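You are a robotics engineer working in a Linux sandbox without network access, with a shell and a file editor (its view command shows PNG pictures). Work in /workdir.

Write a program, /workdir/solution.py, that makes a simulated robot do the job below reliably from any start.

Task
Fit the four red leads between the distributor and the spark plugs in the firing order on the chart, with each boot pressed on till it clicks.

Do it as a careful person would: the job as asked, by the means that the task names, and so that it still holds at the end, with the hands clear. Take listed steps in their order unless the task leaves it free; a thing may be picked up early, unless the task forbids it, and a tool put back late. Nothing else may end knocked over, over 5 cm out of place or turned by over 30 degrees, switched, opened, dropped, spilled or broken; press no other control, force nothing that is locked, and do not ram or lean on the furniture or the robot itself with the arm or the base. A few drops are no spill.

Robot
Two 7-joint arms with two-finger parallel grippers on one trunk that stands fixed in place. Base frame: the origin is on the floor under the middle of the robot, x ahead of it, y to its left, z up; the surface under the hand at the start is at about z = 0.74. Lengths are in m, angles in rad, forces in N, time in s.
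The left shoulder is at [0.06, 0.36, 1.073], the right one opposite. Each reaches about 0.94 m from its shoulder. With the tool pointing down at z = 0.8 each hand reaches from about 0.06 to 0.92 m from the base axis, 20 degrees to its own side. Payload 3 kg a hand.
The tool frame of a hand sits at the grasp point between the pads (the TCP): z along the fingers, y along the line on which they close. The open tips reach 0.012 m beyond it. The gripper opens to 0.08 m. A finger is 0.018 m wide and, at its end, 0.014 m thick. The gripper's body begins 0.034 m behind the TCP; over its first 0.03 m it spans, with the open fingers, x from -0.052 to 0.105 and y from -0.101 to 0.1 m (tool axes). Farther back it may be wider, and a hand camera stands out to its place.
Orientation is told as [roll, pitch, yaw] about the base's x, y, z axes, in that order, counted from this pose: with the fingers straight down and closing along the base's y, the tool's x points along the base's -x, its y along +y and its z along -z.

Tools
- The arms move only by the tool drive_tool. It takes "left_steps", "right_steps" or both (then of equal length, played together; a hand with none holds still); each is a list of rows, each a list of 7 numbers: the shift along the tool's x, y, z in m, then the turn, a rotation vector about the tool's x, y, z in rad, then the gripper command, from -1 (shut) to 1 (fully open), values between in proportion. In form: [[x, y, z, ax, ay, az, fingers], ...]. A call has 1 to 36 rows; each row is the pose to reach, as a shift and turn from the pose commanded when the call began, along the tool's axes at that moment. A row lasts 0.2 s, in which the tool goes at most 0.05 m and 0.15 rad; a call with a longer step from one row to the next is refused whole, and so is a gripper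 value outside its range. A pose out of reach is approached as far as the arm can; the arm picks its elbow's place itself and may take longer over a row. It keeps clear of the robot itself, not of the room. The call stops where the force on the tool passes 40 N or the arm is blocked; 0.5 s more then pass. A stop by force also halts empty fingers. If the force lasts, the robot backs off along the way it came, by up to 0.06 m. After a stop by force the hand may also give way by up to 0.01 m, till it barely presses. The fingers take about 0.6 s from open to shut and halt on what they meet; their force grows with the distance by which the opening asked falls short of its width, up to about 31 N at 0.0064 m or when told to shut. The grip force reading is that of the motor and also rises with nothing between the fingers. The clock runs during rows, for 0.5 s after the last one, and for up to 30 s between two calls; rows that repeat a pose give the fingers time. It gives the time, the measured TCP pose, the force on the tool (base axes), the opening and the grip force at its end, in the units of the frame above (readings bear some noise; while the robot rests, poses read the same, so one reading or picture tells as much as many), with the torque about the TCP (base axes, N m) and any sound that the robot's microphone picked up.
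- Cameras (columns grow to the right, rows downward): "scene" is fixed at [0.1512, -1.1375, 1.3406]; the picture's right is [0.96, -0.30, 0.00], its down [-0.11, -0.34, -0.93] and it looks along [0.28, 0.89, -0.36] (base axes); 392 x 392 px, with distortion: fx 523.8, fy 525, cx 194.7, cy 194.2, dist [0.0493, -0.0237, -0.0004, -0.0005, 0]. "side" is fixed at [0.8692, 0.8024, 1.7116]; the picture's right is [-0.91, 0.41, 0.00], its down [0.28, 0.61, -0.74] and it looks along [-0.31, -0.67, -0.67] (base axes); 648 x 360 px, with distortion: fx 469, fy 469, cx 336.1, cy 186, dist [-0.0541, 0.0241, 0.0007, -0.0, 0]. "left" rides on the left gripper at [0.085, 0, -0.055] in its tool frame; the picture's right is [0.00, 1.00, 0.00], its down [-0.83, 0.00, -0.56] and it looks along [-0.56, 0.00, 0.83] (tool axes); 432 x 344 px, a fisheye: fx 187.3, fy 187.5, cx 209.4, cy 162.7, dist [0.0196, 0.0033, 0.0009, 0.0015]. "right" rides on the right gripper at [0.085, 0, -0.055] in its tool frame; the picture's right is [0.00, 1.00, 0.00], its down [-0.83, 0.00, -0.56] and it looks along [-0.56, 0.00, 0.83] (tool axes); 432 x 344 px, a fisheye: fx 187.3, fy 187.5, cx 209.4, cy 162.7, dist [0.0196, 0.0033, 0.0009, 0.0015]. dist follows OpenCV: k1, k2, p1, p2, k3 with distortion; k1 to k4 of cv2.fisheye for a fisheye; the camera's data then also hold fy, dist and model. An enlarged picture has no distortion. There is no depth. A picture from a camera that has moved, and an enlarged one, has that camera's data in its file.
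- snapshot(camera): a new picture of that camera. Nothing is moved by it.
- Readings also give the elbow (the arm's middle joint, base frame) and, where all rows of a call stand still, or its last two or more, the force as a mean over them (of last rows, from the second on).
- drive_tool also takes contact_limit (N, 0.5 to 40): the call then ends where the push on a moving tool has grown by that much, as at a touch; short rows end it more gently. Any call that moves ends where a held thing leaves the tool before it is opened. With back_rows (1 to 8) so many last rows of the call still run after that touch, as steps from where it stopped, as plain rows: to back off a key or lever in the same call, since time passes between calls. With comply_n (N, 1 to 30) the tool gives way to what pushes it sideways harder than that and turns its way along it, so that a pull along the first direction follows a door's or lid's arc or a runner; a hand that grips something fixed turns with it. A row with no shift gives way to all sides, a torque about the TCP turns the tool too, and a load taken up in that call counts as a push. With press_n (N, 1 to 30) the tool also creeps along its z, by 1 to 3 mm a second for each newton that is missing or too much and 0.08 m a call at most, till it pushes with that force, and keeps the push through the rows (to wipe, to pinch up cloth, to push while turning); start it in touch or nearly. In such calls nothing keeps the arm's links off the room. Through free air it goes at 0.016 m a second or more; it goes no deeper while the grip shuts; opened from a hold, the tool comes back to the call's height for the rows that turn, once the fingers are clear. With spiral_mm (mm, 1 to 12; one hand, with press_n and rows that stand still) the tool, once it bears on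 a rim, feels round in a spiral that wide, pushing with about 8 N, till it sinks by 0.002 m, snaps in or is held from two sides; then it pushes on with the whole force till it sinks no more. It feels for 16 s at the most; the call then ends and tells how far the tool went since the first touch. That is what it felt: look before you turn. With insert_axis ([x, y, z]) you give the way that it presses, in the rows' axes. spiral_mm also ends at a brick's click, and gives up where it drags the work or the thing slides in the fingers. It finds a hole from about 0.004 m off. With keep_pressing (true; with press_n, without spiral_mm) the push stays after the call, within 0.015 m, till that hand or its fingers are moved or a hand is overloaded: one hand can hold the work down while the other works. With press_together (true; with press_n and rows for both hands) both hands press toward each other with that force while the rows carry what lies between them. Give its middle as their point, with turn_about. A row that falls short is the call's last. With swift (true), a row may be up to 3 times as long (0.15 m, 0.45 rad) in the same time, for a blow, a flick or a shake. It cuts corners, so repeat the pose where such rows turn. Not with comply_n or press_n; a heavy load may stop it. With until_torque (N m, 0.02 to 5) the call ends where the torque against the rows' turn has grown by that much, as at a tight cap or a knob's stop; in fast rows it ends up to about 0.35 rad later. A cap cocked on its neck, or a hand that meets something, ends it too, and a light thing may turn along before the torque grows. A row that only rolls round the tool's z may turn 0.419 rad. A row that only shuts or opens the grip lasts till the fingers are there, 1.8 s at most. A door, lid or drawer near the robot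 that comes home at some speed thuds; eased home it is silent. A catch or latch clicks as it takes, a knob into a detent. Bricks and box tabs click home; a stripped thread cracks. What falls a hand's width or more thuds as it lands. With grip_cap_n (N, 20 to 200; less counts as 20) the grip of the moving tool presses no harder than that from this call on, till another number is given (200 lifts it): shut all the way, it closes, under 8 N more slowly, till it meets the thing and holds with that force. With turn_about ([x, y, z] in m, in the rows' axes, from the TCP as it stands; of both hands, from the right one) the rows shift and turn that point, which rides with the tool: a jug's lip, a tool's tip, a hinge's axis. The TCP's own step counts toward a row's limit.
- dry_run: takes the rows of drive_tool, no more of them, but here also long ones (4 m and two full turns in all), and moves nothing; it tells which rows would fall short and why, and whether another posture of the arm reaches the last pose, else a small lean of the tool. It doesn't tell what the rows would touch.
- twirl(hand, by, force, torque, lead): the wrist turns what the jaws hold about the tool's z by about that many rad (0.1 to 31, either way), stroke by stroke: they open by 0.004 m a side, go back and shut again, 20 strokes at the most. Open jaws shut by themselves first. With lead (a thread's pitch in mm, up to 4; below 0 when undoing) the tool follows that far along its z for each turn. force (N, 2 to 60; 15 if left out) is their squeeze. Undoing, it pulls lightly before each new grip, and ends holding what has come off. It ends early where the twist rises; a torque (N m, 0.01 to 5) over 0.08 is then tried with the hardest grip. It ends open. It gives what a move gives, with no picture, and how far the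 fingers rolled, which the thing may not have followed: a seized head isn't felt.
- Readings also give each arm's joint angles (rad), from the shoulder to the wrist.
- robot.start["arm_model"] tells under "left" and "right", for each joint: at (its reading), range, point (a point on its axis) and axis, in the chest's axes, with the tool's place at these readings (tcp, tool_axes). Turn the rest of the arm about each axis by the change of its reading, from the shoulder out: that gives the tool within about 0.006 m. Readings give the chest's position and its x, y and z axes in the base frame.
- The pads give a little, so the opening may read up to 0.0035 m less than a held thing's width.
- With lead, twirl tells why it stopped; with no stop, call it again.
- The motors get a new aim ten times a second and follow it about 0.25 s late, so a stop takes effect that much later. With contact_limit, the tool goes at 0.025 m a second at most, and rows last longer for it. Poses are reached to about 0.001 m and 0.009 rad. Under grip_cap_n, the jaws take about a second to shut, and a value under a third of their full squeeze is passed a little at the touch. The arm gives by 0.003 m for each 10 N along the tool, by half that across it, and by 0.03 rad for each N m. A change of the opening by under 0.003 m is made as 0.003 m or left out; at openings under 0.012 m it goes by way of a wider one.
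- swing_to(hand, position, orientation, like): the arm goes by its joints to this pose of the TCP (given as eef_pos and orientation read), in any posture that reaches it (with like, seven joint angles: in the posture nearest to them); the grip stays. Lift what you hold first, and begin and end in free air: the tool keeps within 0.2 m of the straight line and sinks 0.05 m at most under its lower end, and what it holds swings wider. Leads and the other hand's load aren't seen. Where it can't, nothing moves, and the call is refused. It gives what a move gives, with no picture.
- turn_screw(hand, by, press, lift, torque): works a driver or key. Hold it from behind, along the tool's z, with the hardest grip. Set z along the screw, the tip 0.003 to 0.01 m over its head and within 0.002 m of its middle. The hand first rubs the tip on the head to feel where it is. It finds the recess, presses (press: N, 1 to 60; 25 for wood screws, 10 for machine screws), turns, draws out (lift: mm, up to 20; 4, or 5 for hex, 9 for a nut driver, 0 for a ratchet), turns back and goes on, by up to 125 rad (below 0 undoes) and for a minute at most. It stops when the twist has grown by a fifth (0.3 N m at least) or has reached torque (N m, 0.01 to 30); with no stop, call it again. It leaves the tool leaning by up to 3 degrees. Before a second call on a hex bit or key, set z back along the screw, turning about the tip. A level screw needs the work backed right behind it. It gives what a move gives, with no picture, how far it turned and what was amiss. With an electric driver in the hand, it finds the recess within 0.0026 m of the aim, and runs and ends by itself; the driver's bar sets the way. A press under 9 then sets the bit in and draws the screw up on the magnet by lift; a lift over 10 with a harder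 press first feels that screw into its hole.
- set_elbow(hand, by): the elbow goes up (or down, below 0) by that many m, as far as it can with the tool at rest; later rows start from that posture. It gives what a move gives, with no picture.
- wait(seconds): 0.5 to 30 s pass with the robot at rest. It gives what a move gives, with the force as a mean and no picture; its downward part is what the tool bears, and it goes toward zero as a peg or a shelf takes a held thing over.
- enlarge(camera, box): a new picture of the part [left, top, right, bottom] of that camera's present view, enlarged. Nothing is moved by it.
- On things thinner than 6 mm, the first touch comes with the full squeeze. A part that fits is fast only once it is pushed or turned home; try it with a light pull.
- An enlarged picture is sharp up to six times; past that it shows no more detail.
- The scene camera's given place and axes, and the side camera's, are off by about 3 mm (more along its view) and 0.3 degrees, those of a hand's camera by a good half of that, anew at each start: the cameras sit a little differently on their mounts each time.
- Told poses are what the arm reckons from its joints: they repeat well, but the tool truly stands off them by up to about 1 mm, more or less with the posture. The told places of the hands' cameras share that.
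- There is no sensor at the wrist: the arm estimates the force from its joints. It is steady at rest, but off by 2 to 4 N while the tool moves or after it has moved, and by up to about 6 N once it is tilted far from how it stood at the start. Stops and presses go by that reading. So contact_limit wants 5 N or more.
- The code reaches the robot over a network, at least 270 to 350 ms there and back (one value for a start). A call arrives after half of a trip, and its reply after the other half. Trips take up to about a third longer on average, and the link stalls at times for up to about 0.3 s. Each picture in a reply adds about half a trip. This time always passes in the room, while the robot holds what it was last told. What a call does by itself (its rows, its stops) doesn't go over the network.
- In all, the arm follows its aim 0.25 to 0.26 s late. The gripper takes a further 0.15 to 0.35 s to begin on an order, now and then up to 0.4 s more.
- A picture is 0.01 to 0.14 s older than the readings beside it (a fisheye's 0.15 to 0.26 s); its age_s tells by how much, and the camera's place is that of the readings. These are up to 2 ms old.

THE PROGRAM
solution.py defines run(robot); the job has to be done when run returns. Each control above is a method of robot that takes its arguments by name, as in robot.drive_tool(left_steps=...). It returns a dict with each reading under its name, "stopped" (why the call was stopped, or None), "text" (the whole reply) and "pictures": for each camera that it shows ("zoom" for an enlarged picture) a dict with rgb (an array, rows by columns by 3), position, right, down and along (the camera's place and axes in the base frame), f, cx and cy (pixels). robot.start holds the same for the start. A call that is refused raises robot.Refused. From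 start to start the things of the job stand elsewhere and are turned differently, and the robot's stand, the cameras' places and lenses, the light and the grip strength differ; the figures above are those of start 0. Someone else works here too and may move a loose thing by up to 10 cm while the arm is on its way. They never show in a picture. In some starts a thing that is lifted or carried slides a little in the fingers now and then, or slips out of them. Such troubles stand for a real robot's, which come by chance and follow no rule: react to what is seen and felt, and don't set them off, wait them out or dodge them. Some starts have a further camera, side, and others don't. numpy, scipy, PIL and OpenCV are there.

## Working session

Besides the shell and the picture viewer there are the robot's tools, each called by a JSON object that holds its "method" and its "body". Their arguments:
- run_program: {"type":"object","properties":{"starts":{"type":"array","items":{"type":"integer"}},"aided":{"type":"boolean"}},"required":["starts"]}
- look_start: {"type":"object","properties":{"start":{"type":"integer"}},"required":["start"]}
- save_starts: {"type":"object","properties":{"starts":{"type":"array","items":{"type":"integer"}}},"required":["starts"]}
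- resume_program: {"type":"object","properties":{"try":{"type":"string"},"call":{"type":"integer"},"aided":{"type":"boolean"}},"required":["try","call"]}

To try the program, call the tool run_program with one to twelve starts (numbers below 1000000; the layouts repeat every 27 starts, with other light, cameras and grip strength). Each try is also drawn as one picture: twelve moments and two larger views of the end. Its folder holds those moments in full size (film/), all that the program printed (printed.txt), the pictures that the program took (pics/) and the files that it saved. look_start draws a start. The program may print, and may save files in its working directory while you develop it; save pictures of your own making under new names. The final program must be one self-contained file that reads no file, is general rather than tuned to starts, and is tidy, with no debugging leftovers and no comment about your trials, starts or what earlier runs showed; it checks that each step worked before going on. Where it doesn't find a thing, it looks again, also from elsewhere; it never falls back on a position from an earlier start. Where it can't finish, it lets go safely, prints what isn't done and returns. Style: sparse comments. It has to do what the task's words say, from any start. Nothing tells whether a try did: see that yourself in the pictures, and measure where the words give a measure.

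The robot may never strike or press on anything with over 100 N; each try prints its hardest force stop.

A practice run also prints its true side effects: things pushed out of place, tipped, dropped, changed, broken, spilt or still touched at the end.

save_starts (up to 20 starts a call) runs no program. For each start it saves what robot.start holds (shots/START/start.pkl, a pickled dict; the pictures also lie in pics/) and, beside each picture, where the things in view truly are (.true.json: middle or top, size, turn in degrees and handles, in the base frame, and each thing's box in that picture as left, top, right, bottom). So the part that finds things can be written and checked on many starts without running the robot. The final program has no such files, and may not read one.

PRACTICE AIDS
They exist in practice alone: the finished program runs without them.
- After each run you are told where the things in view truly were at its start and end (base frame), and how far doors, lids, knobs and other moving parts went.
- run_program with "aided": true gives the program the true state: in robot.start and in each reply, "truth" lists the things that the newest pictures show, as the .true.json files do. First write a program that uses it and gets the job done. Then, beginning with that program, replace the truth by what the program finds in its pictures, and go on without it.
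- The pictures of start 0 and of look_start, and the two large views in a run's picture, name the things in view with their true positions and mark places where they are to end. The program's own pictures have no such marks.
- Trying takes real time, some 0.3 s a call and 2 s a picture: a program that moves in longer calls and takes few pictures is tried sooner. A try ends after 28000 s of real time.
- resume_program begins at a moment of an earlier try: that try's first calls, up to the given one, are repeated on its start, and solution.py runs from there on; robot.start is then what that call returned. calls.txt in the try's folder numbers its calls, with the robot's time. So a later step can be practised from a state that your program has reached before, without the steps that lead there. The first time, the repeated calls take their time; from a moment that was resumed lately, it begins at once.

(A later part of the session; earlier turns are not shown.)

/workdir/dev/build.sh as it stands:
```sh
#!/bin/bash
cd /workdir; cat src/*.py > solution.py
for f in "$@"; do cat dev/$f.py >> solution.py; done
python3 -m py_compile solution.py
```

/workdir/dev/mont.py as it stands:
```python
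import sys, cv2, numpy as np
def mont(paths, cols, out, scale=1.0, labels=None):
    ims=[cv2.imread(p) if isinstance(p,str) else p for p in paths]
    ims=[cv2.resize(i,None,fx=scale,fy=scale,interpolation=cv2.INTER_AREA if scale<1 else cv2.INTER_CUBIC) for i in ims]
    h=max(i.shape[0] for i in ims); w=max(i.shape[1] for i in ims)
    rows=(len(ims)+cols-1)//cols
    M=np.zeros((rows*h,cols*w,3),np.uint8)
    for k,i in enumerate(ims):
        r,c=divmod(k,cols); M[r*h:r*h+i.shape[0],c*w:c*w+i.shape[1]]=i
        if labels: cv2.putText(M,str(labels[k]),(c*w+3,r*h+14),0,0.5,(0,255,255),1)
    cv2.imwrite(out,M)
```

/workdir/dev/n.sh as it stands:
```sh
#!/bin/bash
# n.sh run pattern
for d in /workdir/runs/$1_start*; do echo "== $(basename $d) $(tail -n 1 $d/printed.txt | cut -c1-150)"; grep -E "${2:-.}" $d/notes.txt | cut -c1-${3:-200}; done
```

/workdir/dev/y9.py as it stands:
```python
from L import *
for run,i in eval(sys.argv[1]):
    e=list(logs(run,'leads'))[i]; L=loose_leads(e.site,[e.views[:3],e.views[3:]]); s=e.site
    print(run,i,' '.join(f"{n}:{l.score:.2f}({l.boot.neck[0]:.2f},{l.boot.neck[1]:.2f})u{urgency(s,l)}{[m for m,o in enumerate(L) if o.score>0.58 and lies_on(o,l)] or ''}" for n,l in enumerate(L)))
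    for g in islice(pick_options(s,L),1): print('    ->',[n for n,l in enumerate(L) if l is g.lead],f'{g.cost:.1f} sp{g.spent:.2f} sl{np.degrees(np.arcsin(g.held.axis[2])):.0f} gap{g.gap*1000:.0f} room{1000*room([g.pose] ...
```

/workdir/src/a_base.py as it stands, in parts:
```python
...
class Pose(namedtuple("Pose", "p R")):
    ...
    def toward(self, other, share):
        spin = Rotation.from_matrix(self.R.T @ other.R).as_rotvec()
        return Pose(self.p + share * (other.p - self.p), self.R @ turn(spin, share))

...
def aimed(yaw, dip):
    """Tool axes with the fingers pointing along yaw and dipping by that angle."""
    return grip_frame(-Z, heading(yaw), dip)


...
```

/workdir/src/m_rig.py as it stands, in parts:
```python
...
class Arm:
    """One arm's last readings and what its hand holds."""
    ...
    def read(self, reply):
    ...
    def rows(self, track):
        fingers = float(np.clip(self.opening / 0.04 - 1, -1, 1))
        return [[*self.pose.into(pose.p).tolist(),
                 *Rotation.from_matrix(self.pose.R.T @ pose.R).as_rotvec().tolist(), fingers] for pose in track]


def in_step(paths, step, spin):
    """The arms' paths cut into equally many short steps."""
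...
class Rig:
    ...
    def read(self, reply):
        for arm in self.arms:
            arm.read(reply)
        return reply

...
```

{"method": "run_program", "body": {"starts": [12,7,11,21,22,23,24,25,26,6,19,13], "aided": true}}

```text
start 12: the program ran to its end; ended at 1013 s after 650 calls; force stops 0; side effects: none; picture: runs/030_start12/film.png
truly, at the start (base frame, m): red plug lead middle [0.402, -0.078, 0.744]; lead boot middle [0.408, 0.094, 0.749], turned -6.0 degrees; lead boot middle [0.397, -0.25, 0.749], turned -10.0 degrees; red plug lead middle [0.462, -0.149, 0.744]; lead boot middle [0.454, 0.023, 0.749], turned -3.0 degrees; lead boot middle [0.47, -0.321, 0.749], turned -173.0 degrees; red plug lead middle [0.722, -0.108, 0.748]; lead boot middle [0.655, 0.05, 0.749], turned -159.0 degrees; lead boot middle [0.804, -0.259, 0.75], turned 27.0 degrees; red plug lead middle [0.736, -0.203, 0.745]; lead boot middle [0.709, -0.034, 0.75], turned -169.0 degrees; lead boot middle [0.731, -0.372, 0.749], turned -12.0 degrees
truly, at the end (base frame, m): red plug lead middle [0.552, -0.147, 0.951]; lead boot middle [0.571, -0.072, 0.895], turned -124.0 degrees; lead boot middle [0.55, -0.2, 0.834], turned -63.0 degrees; red plug lead middle [0.543, -0.005, 0.953]; lead boot middle [0.55, 0.035, 0.834], turned -134.0 degrees; lead boot middle [0.528, -0.072, 0.895], turned -111.0 degrees; red plug lead middle [0.608, -0.42, 0.745]; lead boot middle [0.776, -0.383, 0.749], turned 108.0 degrees; lead boot middle [0.44, -0.456, 0.749], turned -78.0 degrees; red plug lead middle [0.561, -0.099, 0.952]; lead boot middle [0.572, -0.028, 0.896], turned -101.0 degrees; lead boot middle [0.55, -0.135, 0.835], turned -105.0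 degrees
truly, parts that move: brown mailer right lid wing turns from 90 (shut) to 0 (open) degrees: 0 at the start, 0 to 0 on the way, 0 at the end; brown mailer tuck flap turns from 90 (shut) to 0 (open) degrees: -0 at the start, -0 to -0 on the way, -0 at the end; brown mailer right back ear turns from 90 (shut) to 0 (open) degrees: 0 at the start, 0 to 0 on the way, 0 at the end; brown mailer lid turns from 90 (shut) to 0 (open) degrees: -0 at the start, -0 to -0 on the way, -0 at the end; brown mailer right inner wall turns from 90 (shut) to 0 (open) degrees: 0 at the start, 0 to 0 on the way, 0 at the end
Trying again: the lead slipped out of the fingers
Trying again: no loose lead was found that a hand can take
Trying again: no loose lead was found that a hand can take
Trying again: no loose lead was found that a hand can take
Trying again: no loose lead was found that a hand can take
Trying again: no loose lead was found that a hand can take
Trying again: no loose lead was found that a hand can take
Trying again: no loose lead was found that a hand can take
Trying again: no loose lead was found that a hand can take
Not done: the lead for plug 1 is not fitted.

start 7: the program ran to its end; ended at 781 s after 459 calls; force stops 0; side effects: none; picture: runs/030_start7/film.png
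truly, at the start (base frame, m): red plug lead middle [0.44, 0.256, 0.742]; lead boot middle [0.53, 0.395, 0.708], turned -21.0 degrees; lead boot middle [0.339, 0.118, 0.74], turned 143.0 degrees; red plug lead middle [0.43, 0.054, 0.745]; lead boot middle [0.397, 0.223, 0.752], turned -18.0 degrees; lead boot middle [0.465, -0.115, 0.749], turned -168.0 degrees; red plug lead middle [0.676, 0.037, 0.744]; lead boot middle [0.679, 0.209, 0.749], turned -5.0 degrees; lead boot middle [0.674, -0.135, 0.749], turned -8.0 degrees; red plug lead middle [0.697, -0.034, 0.744]; lead boot middle [0.708, 0.138, 0.749], turned -9.0 degrees; lead boot middle [0.687, -0.206, 0.749], turned -179.0 degrees; firing order chart middle [0.851, -0.019, 0.873], turned -94.0 degrees
truly, at the end (base frame, m): red plug lead middle [0.543, 0.045, 0.95]; lead boot middle [0.55, 0.1, 0.835], turned 94.0 degrees; lead boot middle [0.528, -0.028, 0.895], turned 41.0 degrees; red plug lead middle [0.545, -0.01, 0.954]; lead boot middle [0.55, 0.035, 0.835], turned -34.0 degrees; lead boot middle [0.528, -0.072, 0.896], turned -145.0 degrees; red plug lead middle [0.569, -0.095, 0.952]; lead boot middle [0.572, -0.028, 0.895], turned -77.0 degrees; lead boot middle [0.55, -0.135, 0.834], turned -134.0 degrees; red plug lead middle [0.563, -0.15, 0.951]; lead boot middle [0.572, -0.072, 0.896], turned 4.0 degrees; lead boot middle [0.55, -0.2, 0.835], turned 178.0 degrees
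truly, parts that move: brown mailer right lid wing turns from 90 (shut) to 0 (open) degrees: 0 at the start, 0 to 0 on the way, 0 at the end; brown mailer right back ear turns from 90 (shut) to 0 (open) degrees: 0 at the start, 0 to 0 on the way, 0 at the end

start 11: the program ran to its end; ended at 786 s after 454 calls; force stops 0; side effects: none; picture: runs/030_start11/film.png
truly, at the start (base frame, m): red plug lead middle [0.402, 0.066, 0.744]; lead boot middle [0.414, 0.238, 0.749], turned -9.0 degrees; lead boot middle [0.391, -0.105, 0.749], turned -11.0 degrees; red plug lead middle [0.455, -0.139, 0.744]; lead boot middle [0.434, 0.032, 0.749], turned 1.0 degrees; lead boot middle [0.477, -0.309, 0.749], turned -169.0 degrees; red plug lead middle [0.651, 0.07, 0.744]; lead boot middle [0.636, 0.241, 0.749], turned 1.0 degrees; lead boot middle [0.666, -0.102, 0.749], turned -2.0 degrees; red plug lead middle [0.691, -0.118, 0.744]; lead boot middle [0.686, 0.054, 0.749], turned -4.0 degrees; lead boot middle [0.697, -0.289, 0.749], turned -174.0 degrees
truly, at the end (base frame, m): red plug lead middle [0.551, -0.008, 0.952]; lead boot middle [0.55, 0.035, 0.835], turned -50.0 degrees; lead boot middle [0.528, -0.072, 0.895], turned -176.0 degrees; red plug lead middle [0.542, 0.045, 0.952]; lead boot middle [0.55, 0.1, 0.835], turned -89.0 degrees; lead boot middle [0.528, -0.028, 0.896], turned -105.0 degrees; red plug lead middle [0.563, -0.094, 0.953]; lead boot middle [0.572, -0.028, 0.895], turned -76.0 degrees; lead boot middle [0.55, -0.135, 0.834], turned -137.0 degrees; red plug lead middle [0.557, -0.146, 0.952]; lead boot middle [0.572, -0.072, 0.895], turned -106.0 degrees; lead boot middle [0.55, -0.2, 0.834], turned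 -80.0 degrees
truly, parts that move: brown mailer right lid wing turns from 90 (shut) to 0 (open) degrees: 0 at the start, 0 to 0 on the way, 0 at the end; brown mailer tuck flap turns from 90 (shut) to 0 (open) degrees: -0 at the start, -0 to -0 on the way, -0 at the end

start 21: the program ran to its end; ended at 775 s after 456 calls; force stops 0; side effects: none; picture: runs/030_start21/film.png
truly, at the start (base frame, m): red plug lead middle [0.45, 0.02, 0.744]; lead boot middle [0.42, 0.189, 0.749], turned 9.0 degrees; lead boot middle [0.469, -0.151, 0.749], turned 0.0 degrees; red plug lead middle [0.427, -0.087, 0.747]; lead boot middle [0.461, 0.082, 0.75], turned -100.0 degrees; lead boot middle [0.39, -0.255, 0.75], turned -102.0 degrees; red plug lead middle [0.653, -0.092, 0.744]; lead boot middle [0.653, 0.08, 0.749], turned -5.0 degrees; lead boot middle [0.654, -0.264, 0.749], turned -8.0 degrees; red plug lead middle [0.719, -0.015, 0.744]; lead boot middle [0.722, 0.157, 0.749], turned -7.0 degrees; lead boot middle [0.716, -0.187, 0.749], turned -177.0 degrees
truly, at the end (base frame, m): red plug lead middle [0.543, 0.047, 0.95]; lead boot middle [0.55, 0.1, 0.835], turned 80.0 degrees; lead boot middle [0.528, -0.028, 0.895], turned 57.0 degrees; red plug lead middle [0.543, -0.006, 0.951]; lead boot middle [0.55, 0.035, 0.835], turned 91.0 degrees; lead boot middle [0.528, -0.072, 0.895], turned 69.0 degrees; red plug lead middle [0.561, -0.095, 0.953]; lead boot middle [0.572, -0.028, 0.895], turned -90.0 degrees; lead boot middle [0.55, -0.135, 0.835], turned -111.0 degrees; red plug lead middle [0.557, -0.146, 0.952]; lead boot middle [0.572, -0.072, 0.896], turned -111.0 degrees; lead boot middle [0.55, -0.2, 0.834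], turned -86.0 degrees
truly, parts that move: brown mailer right lid wing turns from 90 (shut) to 0 (open) degrees: 0 at the start, 0 to 0 on the way, 0 at the end; brown mailer tuck flap turns from 90 (shut) to 0 (open) degrees: -0 at the start, -0 to -0 on the way, -0 at the end; brown mailer right back ear turns from 90 (shut) to 0 (open) degrees: 0 at the start, 0 to 0 on the way, 0 at the end

start 22: the program ran to its end; ended at 841 s after 497 calls; force stops 0; side effects: none; picture: runs/030_start22/film.png
truly, at the start (base frame, m): red plug lead middle [0.393, 0.012, 0.744]; lead boot middle [0.39, 0.184, 0.749], turned -4.0 degrees; lead boot middle [0.396, -0.16, 0.749], turned -7.0 degrees; red plug lead middle [0.448, -0.152, 0.744]; lead boot middle [0.455, 0.02, 0.749], turned -8.0 degrees; lead boot middle [0.442, -0.323, 0.749], turned -178.0 degrees; red plug lead middle [0.685, -0.007, 0.744]; lead boot middle [0.706, 0.164, 0.749], turned -12.0 degrees; lead boot middle [0.663, -0.178, 0.749], turned -15.0 degrees; red plug lead middle [0.698, -0.092, 0.744]; lead boot middle [0.714, 0.079, 0.749], turned -11.0 degrees; lead boot middle [0.681, -0.263, 0.749], turned 179.0 degrees; firing order chart middle [0.897, -0.019, 0.873], turned -101.0 degrees
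truly, at the end (base frame, m): red plug lead middle [0.534, 0.046, 0.952]; lead boot middle [0.55, 0.101, 0.835], turned -167.0 degrees; lead boot middle [0.528, -0.028, 0.895], turned -46.0 degrees; red plug lead middle [0.543, -0.007, 0.953]; lead boot middle [0.55, 0.035, 0.834], turned -88.0 degrees; lead boot middle [0.528, -0.072, 0.895], turned -112.0 degrees; red plug lead middle [0.555, -0.147, 0.952]; lead boot middle [0.572, -0.072, 0.896], turned -105.0 degrees; lead boot middle [0.55, -0.2, 0.834], turned -82.0 degrees; red plug lead middle [0.564, -0.096, 0.953]; lead boot middle [0.572, -0.028, 0.895], turned -89.0 degrees; lead boot middle [0.55, -0.135, 0.835], turned -112.0 degrees
truly, parts that move: brown mailer right lid wing turns from 90 (shut) to 0 (open) degrees: 0 at the start, 0 to 0 on the way, 0 at the end; brown mailer tuck flap turns from 90 (shut) to 0 (open) degrees: -0 at the start, -0 to -0 on the way, -0 at the end; brown mailer right back ear turns from 90 (shut) to 0 (open) degrees: 0 at the start, 0 to 0 on the way, 0 at the end
Trying again: the boot has shifted in the fingers

start 23: the program ran to its end; ended at 774 s after 459 calls; force stops 0; side effects: none; picture: runs/030_start23/film.png
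truly, at the start (base frame, m): red plug lead middle [0.404, 0.056, 0.75]; lead boot middle [0.393, 0.227, 0.75], turned -161.0 degrees; lead boot middle [0.427, -0.115, 0.75], turned 1.0 degrees; red plug lead middle [0.415, -0.058, 0.744]; lead boot middle [0.44, 0.112, 0.749], turned 171.0 degrees; lead boot middle [0.405, -0.229, 0.749], turned 0.0 degrees; red plug lead middle [0.65, -0.043, 0.744]; lead boot middle [0.648, 0.129, 0.749], turned -4.0 degrees; lead boot middle [0.652, -0.215, 0.749], turned -7.0 degrees; red plug lead middle [0.69, -0.193, 0.744]; lead boot middle [0.717, -0.023, 0.749], turned -15.0 degrees; lead boot middle [0.663, -0.363, 0.749], turned 175.0 degrees; leaflet middle [0.622, -0.69, 0.873], turned 90.0 degrees; firing order chart middle [0.883, -0.022, 0.873], turned -85.0 degrees
truly, at the end (base frame, m): red plug lead middle [0.541, -0.008, 0.952]; lead boot middle [0.55, 0.035, 0.835], turned 136.0 degrees; lead boot middle [0.528, -0.072, 0.895], turned -3.0 degrees; red plug lead middle [0.541, 0.046, 0.952]; lead boot middle [0.55, 0.1, 0.835], turned -90.0 degrees; lead boot middle [0.528, -0.028, 0.896], turned -104.0 degrees; red plug lead middle [0.563, -0.143, 0.951]; lead boot middle [0.572, -0.071, 0.896], turned 9.0 degrees; lead boot middle [0.55, -0.2, 0.834], turned 178.0 degrees; red plug lead middle [0.567, -0.093, 0.953]; lead boot middle [0.572, -0.027, 0.896], turned -88.0 degrees; lead boot middle [0.55, -0.135, 0.835], turned -67.0 degrees
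truly, parts that move: brown mailer right lid wing turns from 90 (shut) to 0 (open) degrees: 0 at the start, 0 to 0 on the way, 0 at the end; brown mailer tuck flap turns from 90 (shut) to 0 (open) degrees: -0 at the start, -0 to -0 on the way, -0 at the end; brown mailer lid turns from 90 (shut) to 0 (open) degrees: -0 at the start, -0 to -0 on the way, -0 at the end; brown mailer right back ear turns from 90 (shut) to 0 (open) degrees: 0 at the start, 0 to 0 on the way, 0 at the end

start 24: the program ran to its end; ended at 748 s after 467 calls; force stops 0; side effects: none; picture: runs/030_start24/film.png
truly, at the start (base frame, m): red plug lead middle [0.438, 0.052, 0.744]; lead boot middle [0.435, 0.224, 0.749], turned -4.0 degrees; lead boot middle [0.44, -0.12, 0.749], turned -7.0 degrees; red plug lead middle [0.488, 0.016, 0.744]; lead boot middle [0.495, 0.188, 0.749], turned -8.0 degrees; lead boot middle [0.48, -0.155, 0.749], turned -178.0 degrees; red plug lead middle [0.684, 0.117, 0.744]; lead boot middle [0.665, 0.288, 0.749], turned 2.0 degrees; lead boot middle [0.704, -0.054, 0.749], turned -1.0 degrees; red plug lead middle [0.741, 0.056, 0.744]; lead boot middle [0.721, 0.227, 0.749], turned 1.0 degrees; lead boot middle [0.76, -0.115, 0.749], turned -169.0 degrees
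truly, at the end (base frame, m): red plug lead middle [0.592, 0.044, 0.953]; lead boot middle [0.6, 0.085, 0.834], turned -88.0 degrees; lead boot middle [0.578, -0.022, 0.895], turned -111.0 degrees; red plug lead middle [0.591, 0.096, 0.952]; lead boot middle [0.6, 0.15, 0.835], turned -90.0 degrees; lead boot middle [0.578, 0.022, 0.895], turned -106.0 degrees; red plug lead middle [0.612, -0.044, 0.953]; lead boot middle [0.622, 0.022, 0.895], turned -77.0 degrees; lead boot middle [0.6, -0.085, 0.835], turned -135.0 degrees; red plug lead middle [0.607, -0.096, 0.952]; lead boot middle [0.622, -0.022, 0.895], turned -104.0 degrees; lead boot middle [0.6, -0.15, 0.834], turned -86.0 degrees
truly, parts that move: brown mailer right lid wing turns from 90 (shut) to 0 (open) degrees: 0 at the start, 0 to 0 on the way, 0 at the end

start 25: the program ran to its end; ended at 763 s after 454 calls; force stops 0; side effects: none; picture: runs/030_start25/film.png
truly, at the start (base frame, m): red plug lead middle [0.404, -0.024, 0.744]; lead boot middle [0.405, 0.148, 0.749], turned -5.0 degrees; lead boot middle [0.404, -0.196, 0.749], turned -8.0 degrees; red plug lead middle [0.451, -0.096, 0.744]; lead boot middle [0.457, 0.076, 0.749], turned -7.0 degrees; lead boot middle [0.445, -0.268, 0.749], turned -177.0 degrees; red plug lead middle [0.67, 0.058, 0.744]; lead boot middle [0.692, 0.228, 0.749], turned -12.0 degrees; lead boot middle [0.648, -0.113, 0.749], turned -15.0 degrees; red plug lead middle [0.68, -0.106, 0.744]; lead boot middle [0.693, 0.066, 0.749], turned -10.0 degrees; lead boot middle [0.666, -0.277, 0.749], turned 180.0 degrees; firing order chart middle [0.855, -0.13, 0.873], turned -98.0 degrees
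truly, at the end (base frame, m): red plug lead middle [0.544, -0.006, 0.953]; lead boot middle [0.55, 0.035, 0.834], turned -132.0 degrees; lead boot middle [0.528, -0.072, 0.896], turned -114.0 degrees; red plug lead middle [0.54, 0.046, 0.952]; lead boot middle [0.55, 0.1, 0.835], turned -88.0 degrees; lead boot middle [0.528, -0.028, 0.895], turned -101.0 degrees; red plug lead middle [0.561, -0.094, 0.953]; lead boot middle [0.572, -0.028, 0.896], turned -75.0 degrees; lead boot middle [0.55, -0.135, 0.834], turned -136.0 degrees; red plug lead middle [0.556, -0.146, 0.952]; lead boot middle [0.571, -0.072, 0.896], turned -107.0 degrees; lead boot middle [0.55, -0.2, 0.834], turned -102.0 degrees
truly, parts that move: brown mailer right lid wing turns from 90 (shut) to 0 (open) degrees: 0 at the start, 0 to 0 on the way, 0 at the end

start 26: the program ran to its end; ended at 774 s after 449 calls; force stops 0; side effects: none; picture: runs/030_start26/film.png
truly, at the start (base frame, m): red plug lead middle [0.407, 0.081, 0.744]; lead boot middle [0.42, 0.253, 0.749], turned -9.0 degrees; lead boot middle [0.396, -0.09, 0.749], turned -11.0 degrees; red plug lead middle [0.435, -0.109, 0.744]; lead boot middle [0.445, 0.063, 0.749], turned -9.0 degrees; lead boot middle [0.425, -0.281, 0.749], turned -179.0 degrees; red plug lead middle [0.664, 0.009, 0.744]; lead boot middle [0.68, 0.18, 0.749], turned -10.0 degrees; lead boot middle [0.647, -0.162, 0.749], turned -13.0 degrees; red plug lead middle [0.735, -0.067, 0.744]; lead boot middle [0.703, 0.102, 0.749], turned 5.0 degrees; lead boot middle [0.768, -0.236, 0.749], turned -165.0 degrees; firing order chart middle [0.859, 0.08, 0.873], turned -83.0 degrees
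truly, at the end (base frame, m): red plug lead middle [0.549, -0.006, 0.953]; lead boot middle [0.55, 0.035, 0.835], turned -50.0 degrees; lead boot middle [0.528, -0.072, 0.896], turned -166.0 degrees; red plug lead middle [0.543, 0.046, 0.952]; lead boot middle [0.55, 0.1, 0.834], turned -89.0 degrees; lead boot middle [0.528, -0.028, 0.896], turned -99.0 degrees; red plug lead middle [0.556, -0.148, 0.952]; lead boot middle [0.572, -0.072, 0.896], turned -106.0 degrees; lead boot middle [0.55, -0.201, 0.834], turned -84.0 degrees; red plug lead middle [0.564, -0.097, 0.953]; lead boot middle [0.572, -0.028, 0.896], turned -87.0 degrees; lead boot middle [0.55, -0.135, 0.834], turned -113.0 degrees
truly, parts that move: brown mailer right lid wing turns from 90 (shut) to 0 (open) degrees: 0 at the start, 0 to 0 on the way, 0 at the end; brown mailer right back ear turns from 90 (shut) to 0 (open) degrees: 0 at the start, 0 to 0 on the way, 0 at the end; brown mailer tuck flap turns from 90 (shut) to 0 (open) degrees: -0 at the start, -0 to -0 on the way, -0 at the end

start 6: the program ran to its end; ended at 779 s after 450 calls; force stops 0; side effects: none; picture: runs/030_start6/film.png
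truly, at the start (base frame, m): red plug lead middle [0.463, 0.093, 0.744]; lead boot middle [0.451, 0.265, 0.749], turned 0.0 degrees; lead boot middle [0.475, -0.079, 0.749], turned -3.0 degrees; red plug lead middle [0.501, -0.027, 0.744]; lead boot middle [0.494, 0.145, 0.749], turned -3.0 degrees; lead boot middle [0.509, -0.198, 0.749], turned -173.0 degrees; red plug lead middle [0.721, 0.086, 0.744]; lead boot middle [0.743, 0.256, 0.749], turned -6.0 degrees; lead boot middle [0.692, -0.084, 0.749], turned -13.0 degrees; red plug lead middle [0.714, -0.132, 0.744]; lead boot middle [0.749, 0.037, 0.749], turned 26.0 degrees; lead boot middle [0.678, -0.3, 0.749], turned 160.0 degrees
truly, at the end (base frame, m): red plug lead middle [0.599, 0.043, 0.953]; lead boot middle [0.6, 0.085, 0.835], turned -55.0 degrees; lead boot middle [0.578, -0.022, 0.895], turned -172.0 degrees; red plug lead middle [0.593, 0.096, 0.952]; lead boot middle [0.6, 0.15, 0.835], turned -91.0 degrees; lead boot middle [0.579, 0.022, 0.895], turned -107.0 degrees; red plug lead middle [0.603, -0.097, 0.952]; lead boot middle [0.621, -0.022, 0.896], turned -111.0 degrees; lead boot middle [0.6, -0.15, 0.834], turned -78.0 degrees; red plug lead middle [0.612, -0.046, 0.952]; lead boot middle [0.622, 0.022, 0.896], turned -88.0 degrees; lead boot middle [0.6, -0.085, 0.834], turned -111.0 degrees
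truly, parts that move: brown mailer right lid wing turns from 90 (shut) to 0 (open) degrees: 0 at the start, 0 to 0 on the way, 0 at the end; brown mailer tuck flap turns from 90 (shut) to 0 (open) degrees: -0 at the start, -0 to -0 on the way, -0 at the end; brown mailer lid turns from 90 (shut) to 0 (open) degrees: -0 at the start, -0 to -0 on the way, -0 at the end

start 19: the program ran to its end; ended at 866 s after 498 calls; force stops 0; side effects: none; picture: runs/030_start19/film.png
truly, at the start (base frame, m): red plug lead middle [0.405, -0.088, 0.744]; lead boot middle [0.415, 0.084, 0.749], turned -8.0 degrees; lead boot middle [0.395, -0.259, 0.749], turned -11.0 degrees; red plug lead middle [0.454, -0.081, 0.744]; lead boot middle [0.454, 0.091, 0.749], turned -6.0 degrees; lead boot middle [0.454, -0.253, 0.749], turned -176.0 degrees; red plug lead middle [0.596, -0.093, 0.791]; lead boot middle [0.687, 0.046, 0.754], turned -22.0 degrees; lead boot middle [0.478, -0.214, 0.79], turned 127.0 degrees; red plug lead middle [0.69, -0.173, 0.744]; lead boot middle [0.728, -0.005, 0.749], turned 29.0 degrees; lead boot middle [0.646, -0.339, 0.749], turned 143.0 degrees; firing order chart middle [0.867, -0.09, 0.873], turned -94.0 degrees
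truly, at the end (base frame, m): red plug lead middle [0.545, -0.007, 0.953]; lead boot middle [0.55, 0.035, 0.835], turned -133.0 degrees; lead boot middle [0.528, -0.072, 0.895], turned -111.0 degrees; red plug lead middle [0.535, 0.052, 0.951]; lead boot middle [0.55, 0.1, 0.835], turned -150.0 degrees; lead boot middle [0.528, -0.028, 0.895], turned -72.0 degrees; red plug lead middle [0.569, -0.095, 0.95]; lead boot middle [0.572, -0.028, 0.896], turned 43.0 degrees; lead boot middle [0.55, -0.135, 0.834], turned 103.0 degrees; red plug lead middle [0.563, -0.15, 0.951]; lead boot middle [0.572, -0.072, 0.896], turned 6.0 degrees; lead boot middle [0.55, -0.2, 0.835], turned -175.0 degrees
truly, parts that move: brown mailer right lid wing turns from 90 (shut) to 0 (open) degrees: 0 at the start, 0 to 0 on the way, 0 at the end; brown mailer tuck flap turns from 90 (shut) to 0 (open) degrees: -0 at the start, -0 to -0 on the way, -0 at the end; brown mailer lid turns from 90 (shut) to 0 (open) degrees: -0 at the start, -0 to -0 on the way, -0 at the end
Trying again: the lead slipped out of the fingers

start 13: the program ran to its end; ended at 731 s after 447 calls; force stops 0; side effects: none; picture: runs/030_start13/film.png
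truly, at the start (base frame, m): red plug lead middle [0.419, 0.036, 0.744]; lead boot middle [0.43, 0.208, 0.749], turned 2.0 degrees; lead boot middle [0.408, -0.136, 0.749], turned 12.0 degrees; red plug lead middle [0.427, -0.084, 0.744]; lead boot middle [0.446, 0.087, 0.749], turned -4.0 degrees; lead boot middle [0.414, -0.256, 0.749], turned 162.0 degrees; red plug lead middle [0.664, -0.034, 0.744]; lead boot middle [0.663, 0.138, 0.749], turned -4.0 degrees; lead boot middle [0.665, -0.207, 0.749], turned -7.0 degrees; red plug lead middle [0.705, -0.18, 0.744]; lead boot middle [0.688, -0.009, 0.749], turned 0.0 degrees; lead boot middle [0.723, -0.352, 0.749], turned -170.0 degrees; firing order chart middle [0.866, 0.042, 0.873], turned -91.0 degrees
truly, at the end (base frame, m): red plug lead middle [0.55, -0.007, 0.952]; lead boot middle [0.55, 0.035, 0.835], turned -52.0 degrees; lead boot middle [0.528, -0.072, 0.895], turned -174.0 degrees; red plug lead middle [0.541, 0.046, 0.952]; lead boot middle [0.55, 0.1, 0.834], turned -88.0 degrees; lead boot middle [0.528, -0.028, 0.895], turned -110.0 degrees; red plug lead middle [0.556, -0.148, 0.952]; lead boot middle [0.572, -0.072, 0.896], turned -102.0 degrees; lead boot middle [0.55, -0.2, 0.835], turned -83.0 degrees; red plug lead middle [0.565, -0.096, 0.953]; lead boot middle [0.572, -0.028, 0.896], turned -90.0 degrees; lead boot middle [0.55, -0.135, 0.835], turned -110.0 degrees
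truly, parts that move: brown mailer right lid wing turns from 90 (shut) to 0 (open) degrees: 0 at the start, 0 to 0 on the way, 0 at the end; brown mailer tuck flap turns from 90 (shut) to 0 (open) degrees: -0 at the start, -0 to -0 on the way, -0 at the end; brown mailer right back ear turns from 90 (shut) to 0 (open) degrees: 0 at the start, 0 to 0 on the way, 0 at the end; brown mailer lid turns from 90 (shut) to 0 (open) degrees: -0 at the start, -0 to -0 on the way, -0 at the end
```

```bash
cd /workdir && grep -B14 -A12 "TROUBLE the lead slipped" runs/030_start12/notes.txt | cut -c1-170; grep -B8 -A3 TROUBLE runs/030_start19/notes.txt | cut -c1-170; echo; grep -B10 -A3 TROUBLE runs/030_start22/notes.txt | cut -c1-170; dev/n.sh 030 "LINK|!!|ease|restance" 150; cd dev;  python3 y9.py "[('030_start12',4),('030_start12',5),('030_start12',6)]"
```

```text
290 c166 relaxed right 0.0308
290 c167 share 1
303 c174 still 0.5 190
308 c176 still 3 0
310 c178 hang 2 1 off [26.3 0.5 11.2] 19.4 err [-1.8 0.2 0.1] tilt 19/19
314 c181 near 0.821 err [-1.5 -0.1 -0.8] tilt 19/19
318 c183 shut right 0.0175
318 c184 grip right 0.822 fault 0.18 err [0.5 1.2 0.4] tilt 19/19
318 c185 grip left 0.933 fault 0.184 err [0.6 -0.7 -1.8] tilt 45/45
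318 c186 dry left hand (row 2: the arm would meet the other arm; short by 0.013 m and 0.209 rad; no clear posture reaches the last pose from here; it does with the
318 c187 dry left hand (row 2: the arm would meet the other arm; short by 0.014 m and 0.209 rad; no clear posture reaches the last pose from here; it does with the
318 c188 dry left hand (row 2: the arm would meet the other arm; short by 0.013 m and 0.227 rad; no clear posture reaches the last pose from here; it does with the
318 c190 plan r7@100:0.0 l3@5:1.3
326 c191 !! stopped in row 13 (right hand): the held thing left the tool; the commanded pose is now the measured one []
326 c191 TROUBLE the lead slipped out of the fingers
333 c194 !! stopped in row 12 (left hand): the held thing left the tool; the commanded pose is now the measured one []
343 c196 relaxed left 0.0167
345 c199 chart [10.0 1.7 -4.4]
350 c203 dry left hand (row 8: the arm is stretched; short by 0.02 m and 0.087 rad; no clear posture reaches the last pose from here; it does with the tool turned 
350 c204 dry left hand (row 9: the arm is stretched; short by 0.037 m and 0.175 rad; no clear posture reaches the last pose from here; it does with the tool turned
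350 c205 dry left hand (row 8: the arm is stretched; short by 0.009 m and 0.035 rad; no clear posture reaches the last pose from here; it does with the tool turned
350 c215 dry left hand (row 12: the arm would meet the other arm; short by 0.009 m and 0.035 rad; another posture of the arm reaches the last pose)
350 c216 dry left hand (row 9: the arm is stretched; short by 0.04 m and 0.157 rad; no clear posture reaches the last pose from here; it does with the tool turned 
350 c218 plan r7@120:1.5 l3@5:4.2
380 c229 dry right hand (row 15: joint 7 at its end ; short by 0.01 m and 0.297 rad; another posture of the arm reaches the last pose)
380 c230 dry right hand (row 8: joint 7 at its end ; short by 0.01 m and 0.087 rad; another posture of the arm reaches the last pose)
380 c231 pick 7 left 1.19 0.931 0 37 0.0444 [0.41 0.09 0.76] err [-1.9 0.9 -0.0] tilt 90/90
682 c394 still 0.5 1.06
684 c396 hang 2 1 off [6.8 5.1 0.1] 13.9 err [1.2 -0.0 -0.9] tilt 14/13
689 c399 near 0.857 err [-6.9 0.4 -1.5] tilt 13/13
694 c401 shut right 0.0171
694 c402 grip left 0.816 fault 0.0983 err [-1.1 -0.4 0.5] tilt 45/44
694 c403 grip right 0.918 fault 0.972 err [-0.1 0.8 0.5] tilt 14/13
694 c404 plan l4@-90:0.0 r0@5:0.3
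698 c405 !! stopped in row 9 (left hand): the held thing left the tool; the commanded pose is now the measured one []
698 c405 TROUBLE the lead slipped out of the fingers
704 c409 plan l4@-110:1.5 r0@-15:2.2
716 c416 still 0.5 0
718 c418 hang 2 1 off [-60.2 -15.6 1.3] 16.4 err [-0.9 -0.9 -0.8] tilt 16/16

642 c381 relaxed right 0.0292
642 c382 share 1
655 c389 still 0.5 5.14
658 c391 hang 2 1 off [6.4 0.7 -0.0] 13.9 err [-0.9 -0.7 -0.1] tilt 14/14
662 c394 near 0.845 err [-2.0 -0.7 -0.1] tilt 14/14
666 c396 shut right 0.0173
666 c397 grip left 0.804 fault 0.0878 err [-0.4 0.9 1.6] tilt 45/46
666 c398 grip right 0.96 fault 0.297 err [0.1 -0.2 0.3] tilt 14/14
666 c399 plan l4@-90:0.0 r0@-5:0.4
676 c402 grip left 0.825 fault 2.33 err [-15.3 0.9 15.3] tilt 0/17
676 c402 TROUBLE the boot has shifted in the fingers
676 c404 plan l4@-110:1.5 r0@-25:2.7
698 c415 still 0.5 44.9
700 c417 hang 2 1 off [-33.0 -8.7 6.7] 16.6 err [0.5 -1.2 -1.4] tilt 17/16
== 030_start11 
549 c319 restance 15 5
== 030_start12 Not done: the lead for plug 1 is not fitted.
326 c191 !! stopped in row 13 (right hand): the held thing left the tool; the commanded pose is now the measured one []
333 c194 !! stopped in row 12 (left hand): the held thing left the tool; the commanded pose is now the measured one []
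== 030_start13 
506 c311 restance 15 5
== 030_start19 Trying again: the lead slipped out of the fingers
698 c405 !! stopped in row 9 (left hand): the held thing left the tool; the commanded pose is now the measured one []
== 030_start21 
== 030_start22 Trying again: the boot has shifted in the fingers
== 030_start23 
546 c324 restance 15 5
== 030_start24 
== 030_start25 
== 030_start26 
== 030_start6 
483 c277 ease 0.15
533 c308 restance 15 10
== 030_start7 
542 c319 restance 15 5
030_start12 4 0:0.97(0.46,-0.45)u8 1:0.78(0.75,-0.39)u12
    -> [1] -9.2 sp0.00 sl-24 gap44 room25 [ 0.7731 -0.3829  0.7556] [-17, 50]
030_start12 5 0:0.99(0.46,-0.45)u8 1:0.88(0.75,-0.39)u8
    -> [1] -5.3 sp0.00 sl-24 gap44 room24 [ 0.7731 -0.3827  0.7556] [-18, 50]
030_start12 6 0:0.99(0.46,-0.45)u8 1:0.92(0.75,-0.39)u12 2:0.24(0.52,-0.04)u12
    -> [1] -8.8 sp0.00 sl-12 gap56 room50 [ 0.7725 -0.3825  0.7546] [7, 50]
```

View /workdir/runs/030_start12/film.png

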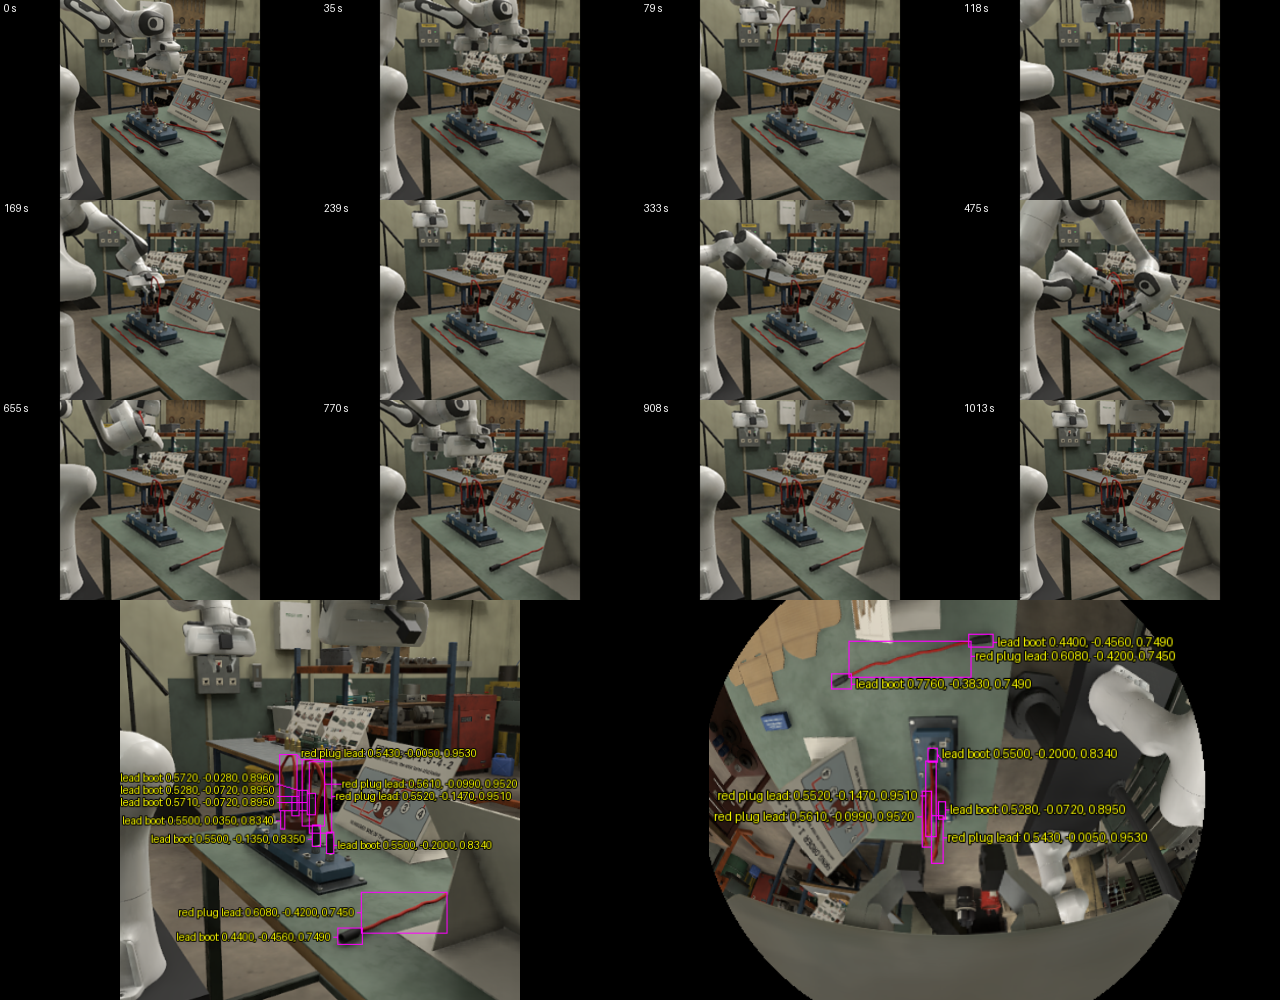

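```bash
cd /workdir && sed -n '189,197p' runs/030_start12/calls.txt; cat > dev/x9.py <<'E'

def run(robot):
    s=robot.start
    print(s['text'][:1500])
    for cam in ('left','right','scene'):
        robot.snapshot(camera=cam)
    r=robot.enlarge(camera='scene',box=[60,60,260,260])
    for b in r.get('truth',[]):
        if 'lead' in b['name']: print(b['name'],b['centre'])
    try: robot.enlarge(camera='side',box=[230,40,450,260])
    except robot.Refused as e: print(e)
E
dev/build.sh hook x9
```

```text
189 321.9 s dry_run
190 322.4 s dry_run
191 325.9 s drive_tool
192 327.8 s drive_tool
193 329.9 s drive_tool
194 333.0 s drive_tool
195 337.5 s drive_tool
196 343.2 s swing_to
197 345.4 s drive_tool
```

{"method": "resume_program", "body": {"try": "030_start12", "call": 191, "aided": true}}

```text
start 12: the program ran to its end; ended at 329 s after 5 calls; force stops 0; side effects: ht boot3a is still touched; ht lead3 is still touched; picture: runs/031_start12/film.png
truly, at the start (base frame, m): red plug lead middle [0.402, -0.078, 0.744]; lead boot middle [0.408, 0.094, 0.749], turned -6.0 degrees; lead boot middle [0.397, -0.25, 0.749], turned -10.0 degrees; red plug lead middle [0.462, -0.149, 0.744]; lead boot middle [0.454, 0.023, 0.749], turned -3.0 degrees; lead boot middle [0.47, -0.321, 0.749], turned -173.0 degrees; red plug lead middle [0.722, -0.108, 0.748]; lead boot middle [0.655, 0.05, 0.749], turned -159.0 degrees; lead boot middle [0.804, -0.259, 0.75], turned 27.0 degrees; red plug lead middle [0.736, -0.203, 0.745]; lead boot middle [0.709, -0.034, 0.75], turned -169.0 degrees; lead boot middle [0.731, -0.372, 0.749], turned -12.0 degrees
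truly, at the end (base frame, m): red plug lead middle [0.402, -0.078, 0.744]; lead boot middle [0.408, 0.094, 0.749], turned -6.0 degrees; lead boot middle [0.397, -0.25, 0.749], turned -10.0 degrees; red plug lead middle [0.462, -0.149, 0.744]; lead boot middle [0.454, 0.023, 0.749], turned -3.0 degrees; lead boot middle [0.47, -0.321, 0.749], turned -173.0 degrees; red plug lead middle [0.546, -0.173, 1.067]; lead boot middle [0.523, -0.076, 1.032], turned 6.0 degrees; lead boot middle [0.563, -0.288, 0.961], turned -160.0 degrees; red plug lead middle [0.557, -0.098, 0.952]; lead boot middle [0.572, -0.028, 0.896], turned -101.0 degrees; lead boot middle [0.55, -0.135, 0.835], turned -105.0 degrees; firing order chart middle [0.893, -0.006, 0.873], turned -95.0 degrees
truly, parts that move: brown mailer right lid wing turns from 90 (shut) to 0 (open) degrees: 0 at the start, 0 to 0 on the way, 0 at the end; brown mailer tuck flap turns from 90 (shut) to 0 (open) degrees: -0 at the start, -0 to -0 on the way, -0 at the end; brown mailer right back ear turns from 90 (shut) to 0 (open) degrees: 0 at the start, 0 to 0 on the way, 0 at the end; brown mailer lid turns from 90 (shut) to 0 (open) degrees: -0 at the start, -0 to -0 on the way, -0 at the end; brown mailer right inner wall turns from 90 (shut) to 0 (open) degrees: 0 at the start, 0 to 0 on the way, 0 at the end
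t: 325.9
left_eef_pos: [0.5202, -0.0761, 1.0357]
left_orientation: [0.002, -0.918, 0.089]
left_force: [-1.0, -2.3, 0.0]
left_ft_torque: [0.14, 0.12, 0.36]
left_finger_gap: 0.0175
left_gripper_force: 31.0
left_joint angles: [-0.335, 1.436, 1.745, 2.154, -2.265, 1.897, 1.737]
left_elbow: [0.3807, 0.3861, 1.1291]
right_eef_pos: [0.5575, -0.25, 1.0017]
right_orientation: [-0.002, -0.923, 1.75]
right_force: [2.2, 0.2, 3.1]
right_ft_torque: [-0.62, 0.21, 0.21]
right_finger_gap: 0.0
right_gripper_force: 22.2
right_joint angles: [0.583, 0.161, -0.67, 2.19, 1.007, 1.365, -2.354]
right_elbow: [0.1841, -0.34, 1.375]
left joints allow a turn about the tool's z of: [5.585, -0.349]
right joints allow a turn about the tool's z of: [4.363, -1.222]
chest position: [-0.0001, -0.0002, 1.0728]
chest axes: [[1.0, 0.0, 0.0002], [0.0, 1.0, 0.0], [-0.0002, 0.0, 1.0]]
stopped in row 13 (right hand): the held thing left the tool; the commanded pose is now the measured one
red plug lead [0.402, -0.078, 0.744]
lead boot [0.408, 0.094, 0.749]
lead boot [0.397, -0.25, 0.749]
red plug lead [0.462, -0.149, 0.744]
lead boot [0.454, 0.023, 0.749]
lead boot [0.47, -0.321, 0.749]
red plug lead [0.546, -0.173, 1.067]
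lead boot [0.523, -0.076, 1.032]
lead boot [0.563, -0.288, 0.961]
red plug lead [0.557, -0.098, 0.952]
lead boot [0.572, -0.028, 0.896]
lead boot [0.55, -0.135, 0.835]
```

```bash
cd /workdir && ls runs/031_start12/pics; cd dev; python3 - <<'E'
import cv2,glob
from mont import mont
fs=sorted(glob.glob('/workdir/runs/031_start12/pics/*.png'))
fs=[f for f in fs if not f.split('/')[-1].startswith('000')]
ims=[cv2.resize(cv2.imread(f),None,fx=1.2,fy=1.2) if 'zoom' not in f else cv2.resize(cv2.imread(f),(520,520)) for f in fs]
mont(ims,3,'m1.png')
E
```

```text
228_left.json
228_left.png
229_right.json
229_right.png
230_scene.json
230_scene.png
231_zoom.json
231_zoom.png
232_zoom.json
232_zoom.png
```

View /workdir/dev/m1.png

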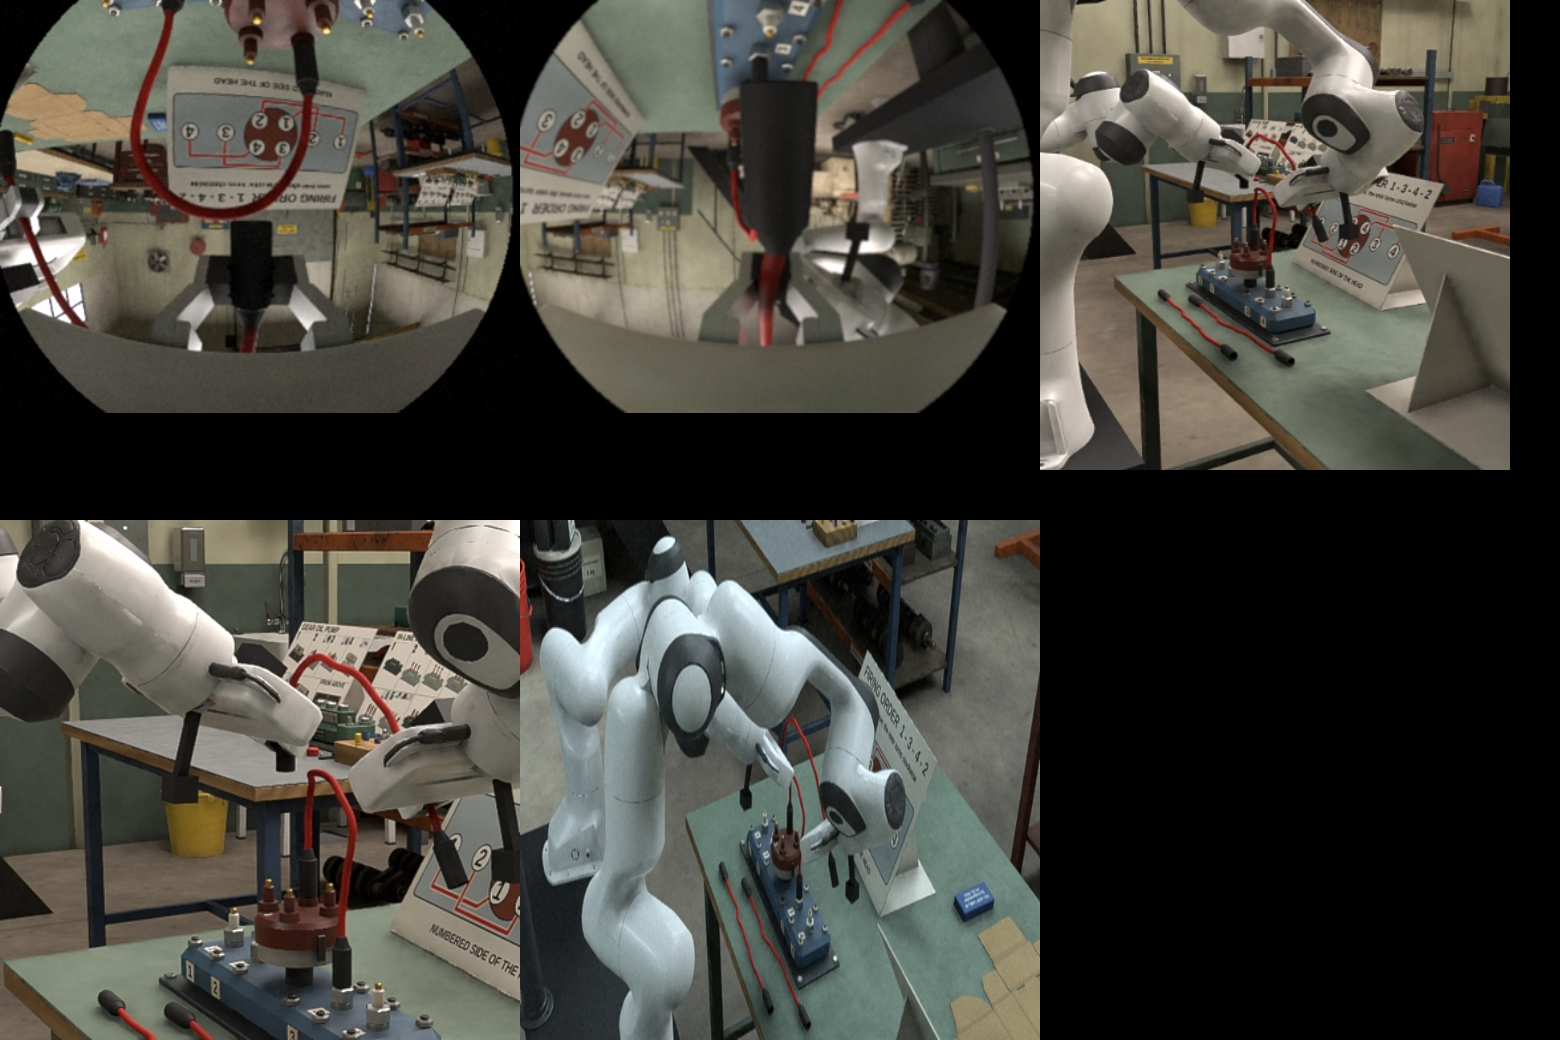

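```bash
cd /workdir && cat > dev/x9.py <<'E'

def run(robot):
    s=robot.start; arm=Arm.__new__(Arm); arm.name='right'; arm.boot=None; arm.read(s); arm.opening=0.027
    print(arm.pose.p,arm.gap)
    park=Pose(np.array([0.5,-0.41,1.22]),aimed(np.pi/2,np.radians(80))); p0=arm.pose
    for f in (0,0.35,0.6):
        if f:
            r=robot.drive_tool(right_steps=arm.rows(in_step({arm:[p0.toward(park,f)]},0.02,0.11)[arm])); arm.read(r); print(arm.force,r['left_force'],r['stopped'])
        robot.snapshot(camera='right')
        r=robot.enlarge(camera='scene',box=[90,0,290,200])
        print([b['centre'] for b in r.get('truth',[]) if 'boot' in b['name'] and b['centre'][2]>0.92])
E
dev/build.sh hook x9
```

```text
(no output)
```

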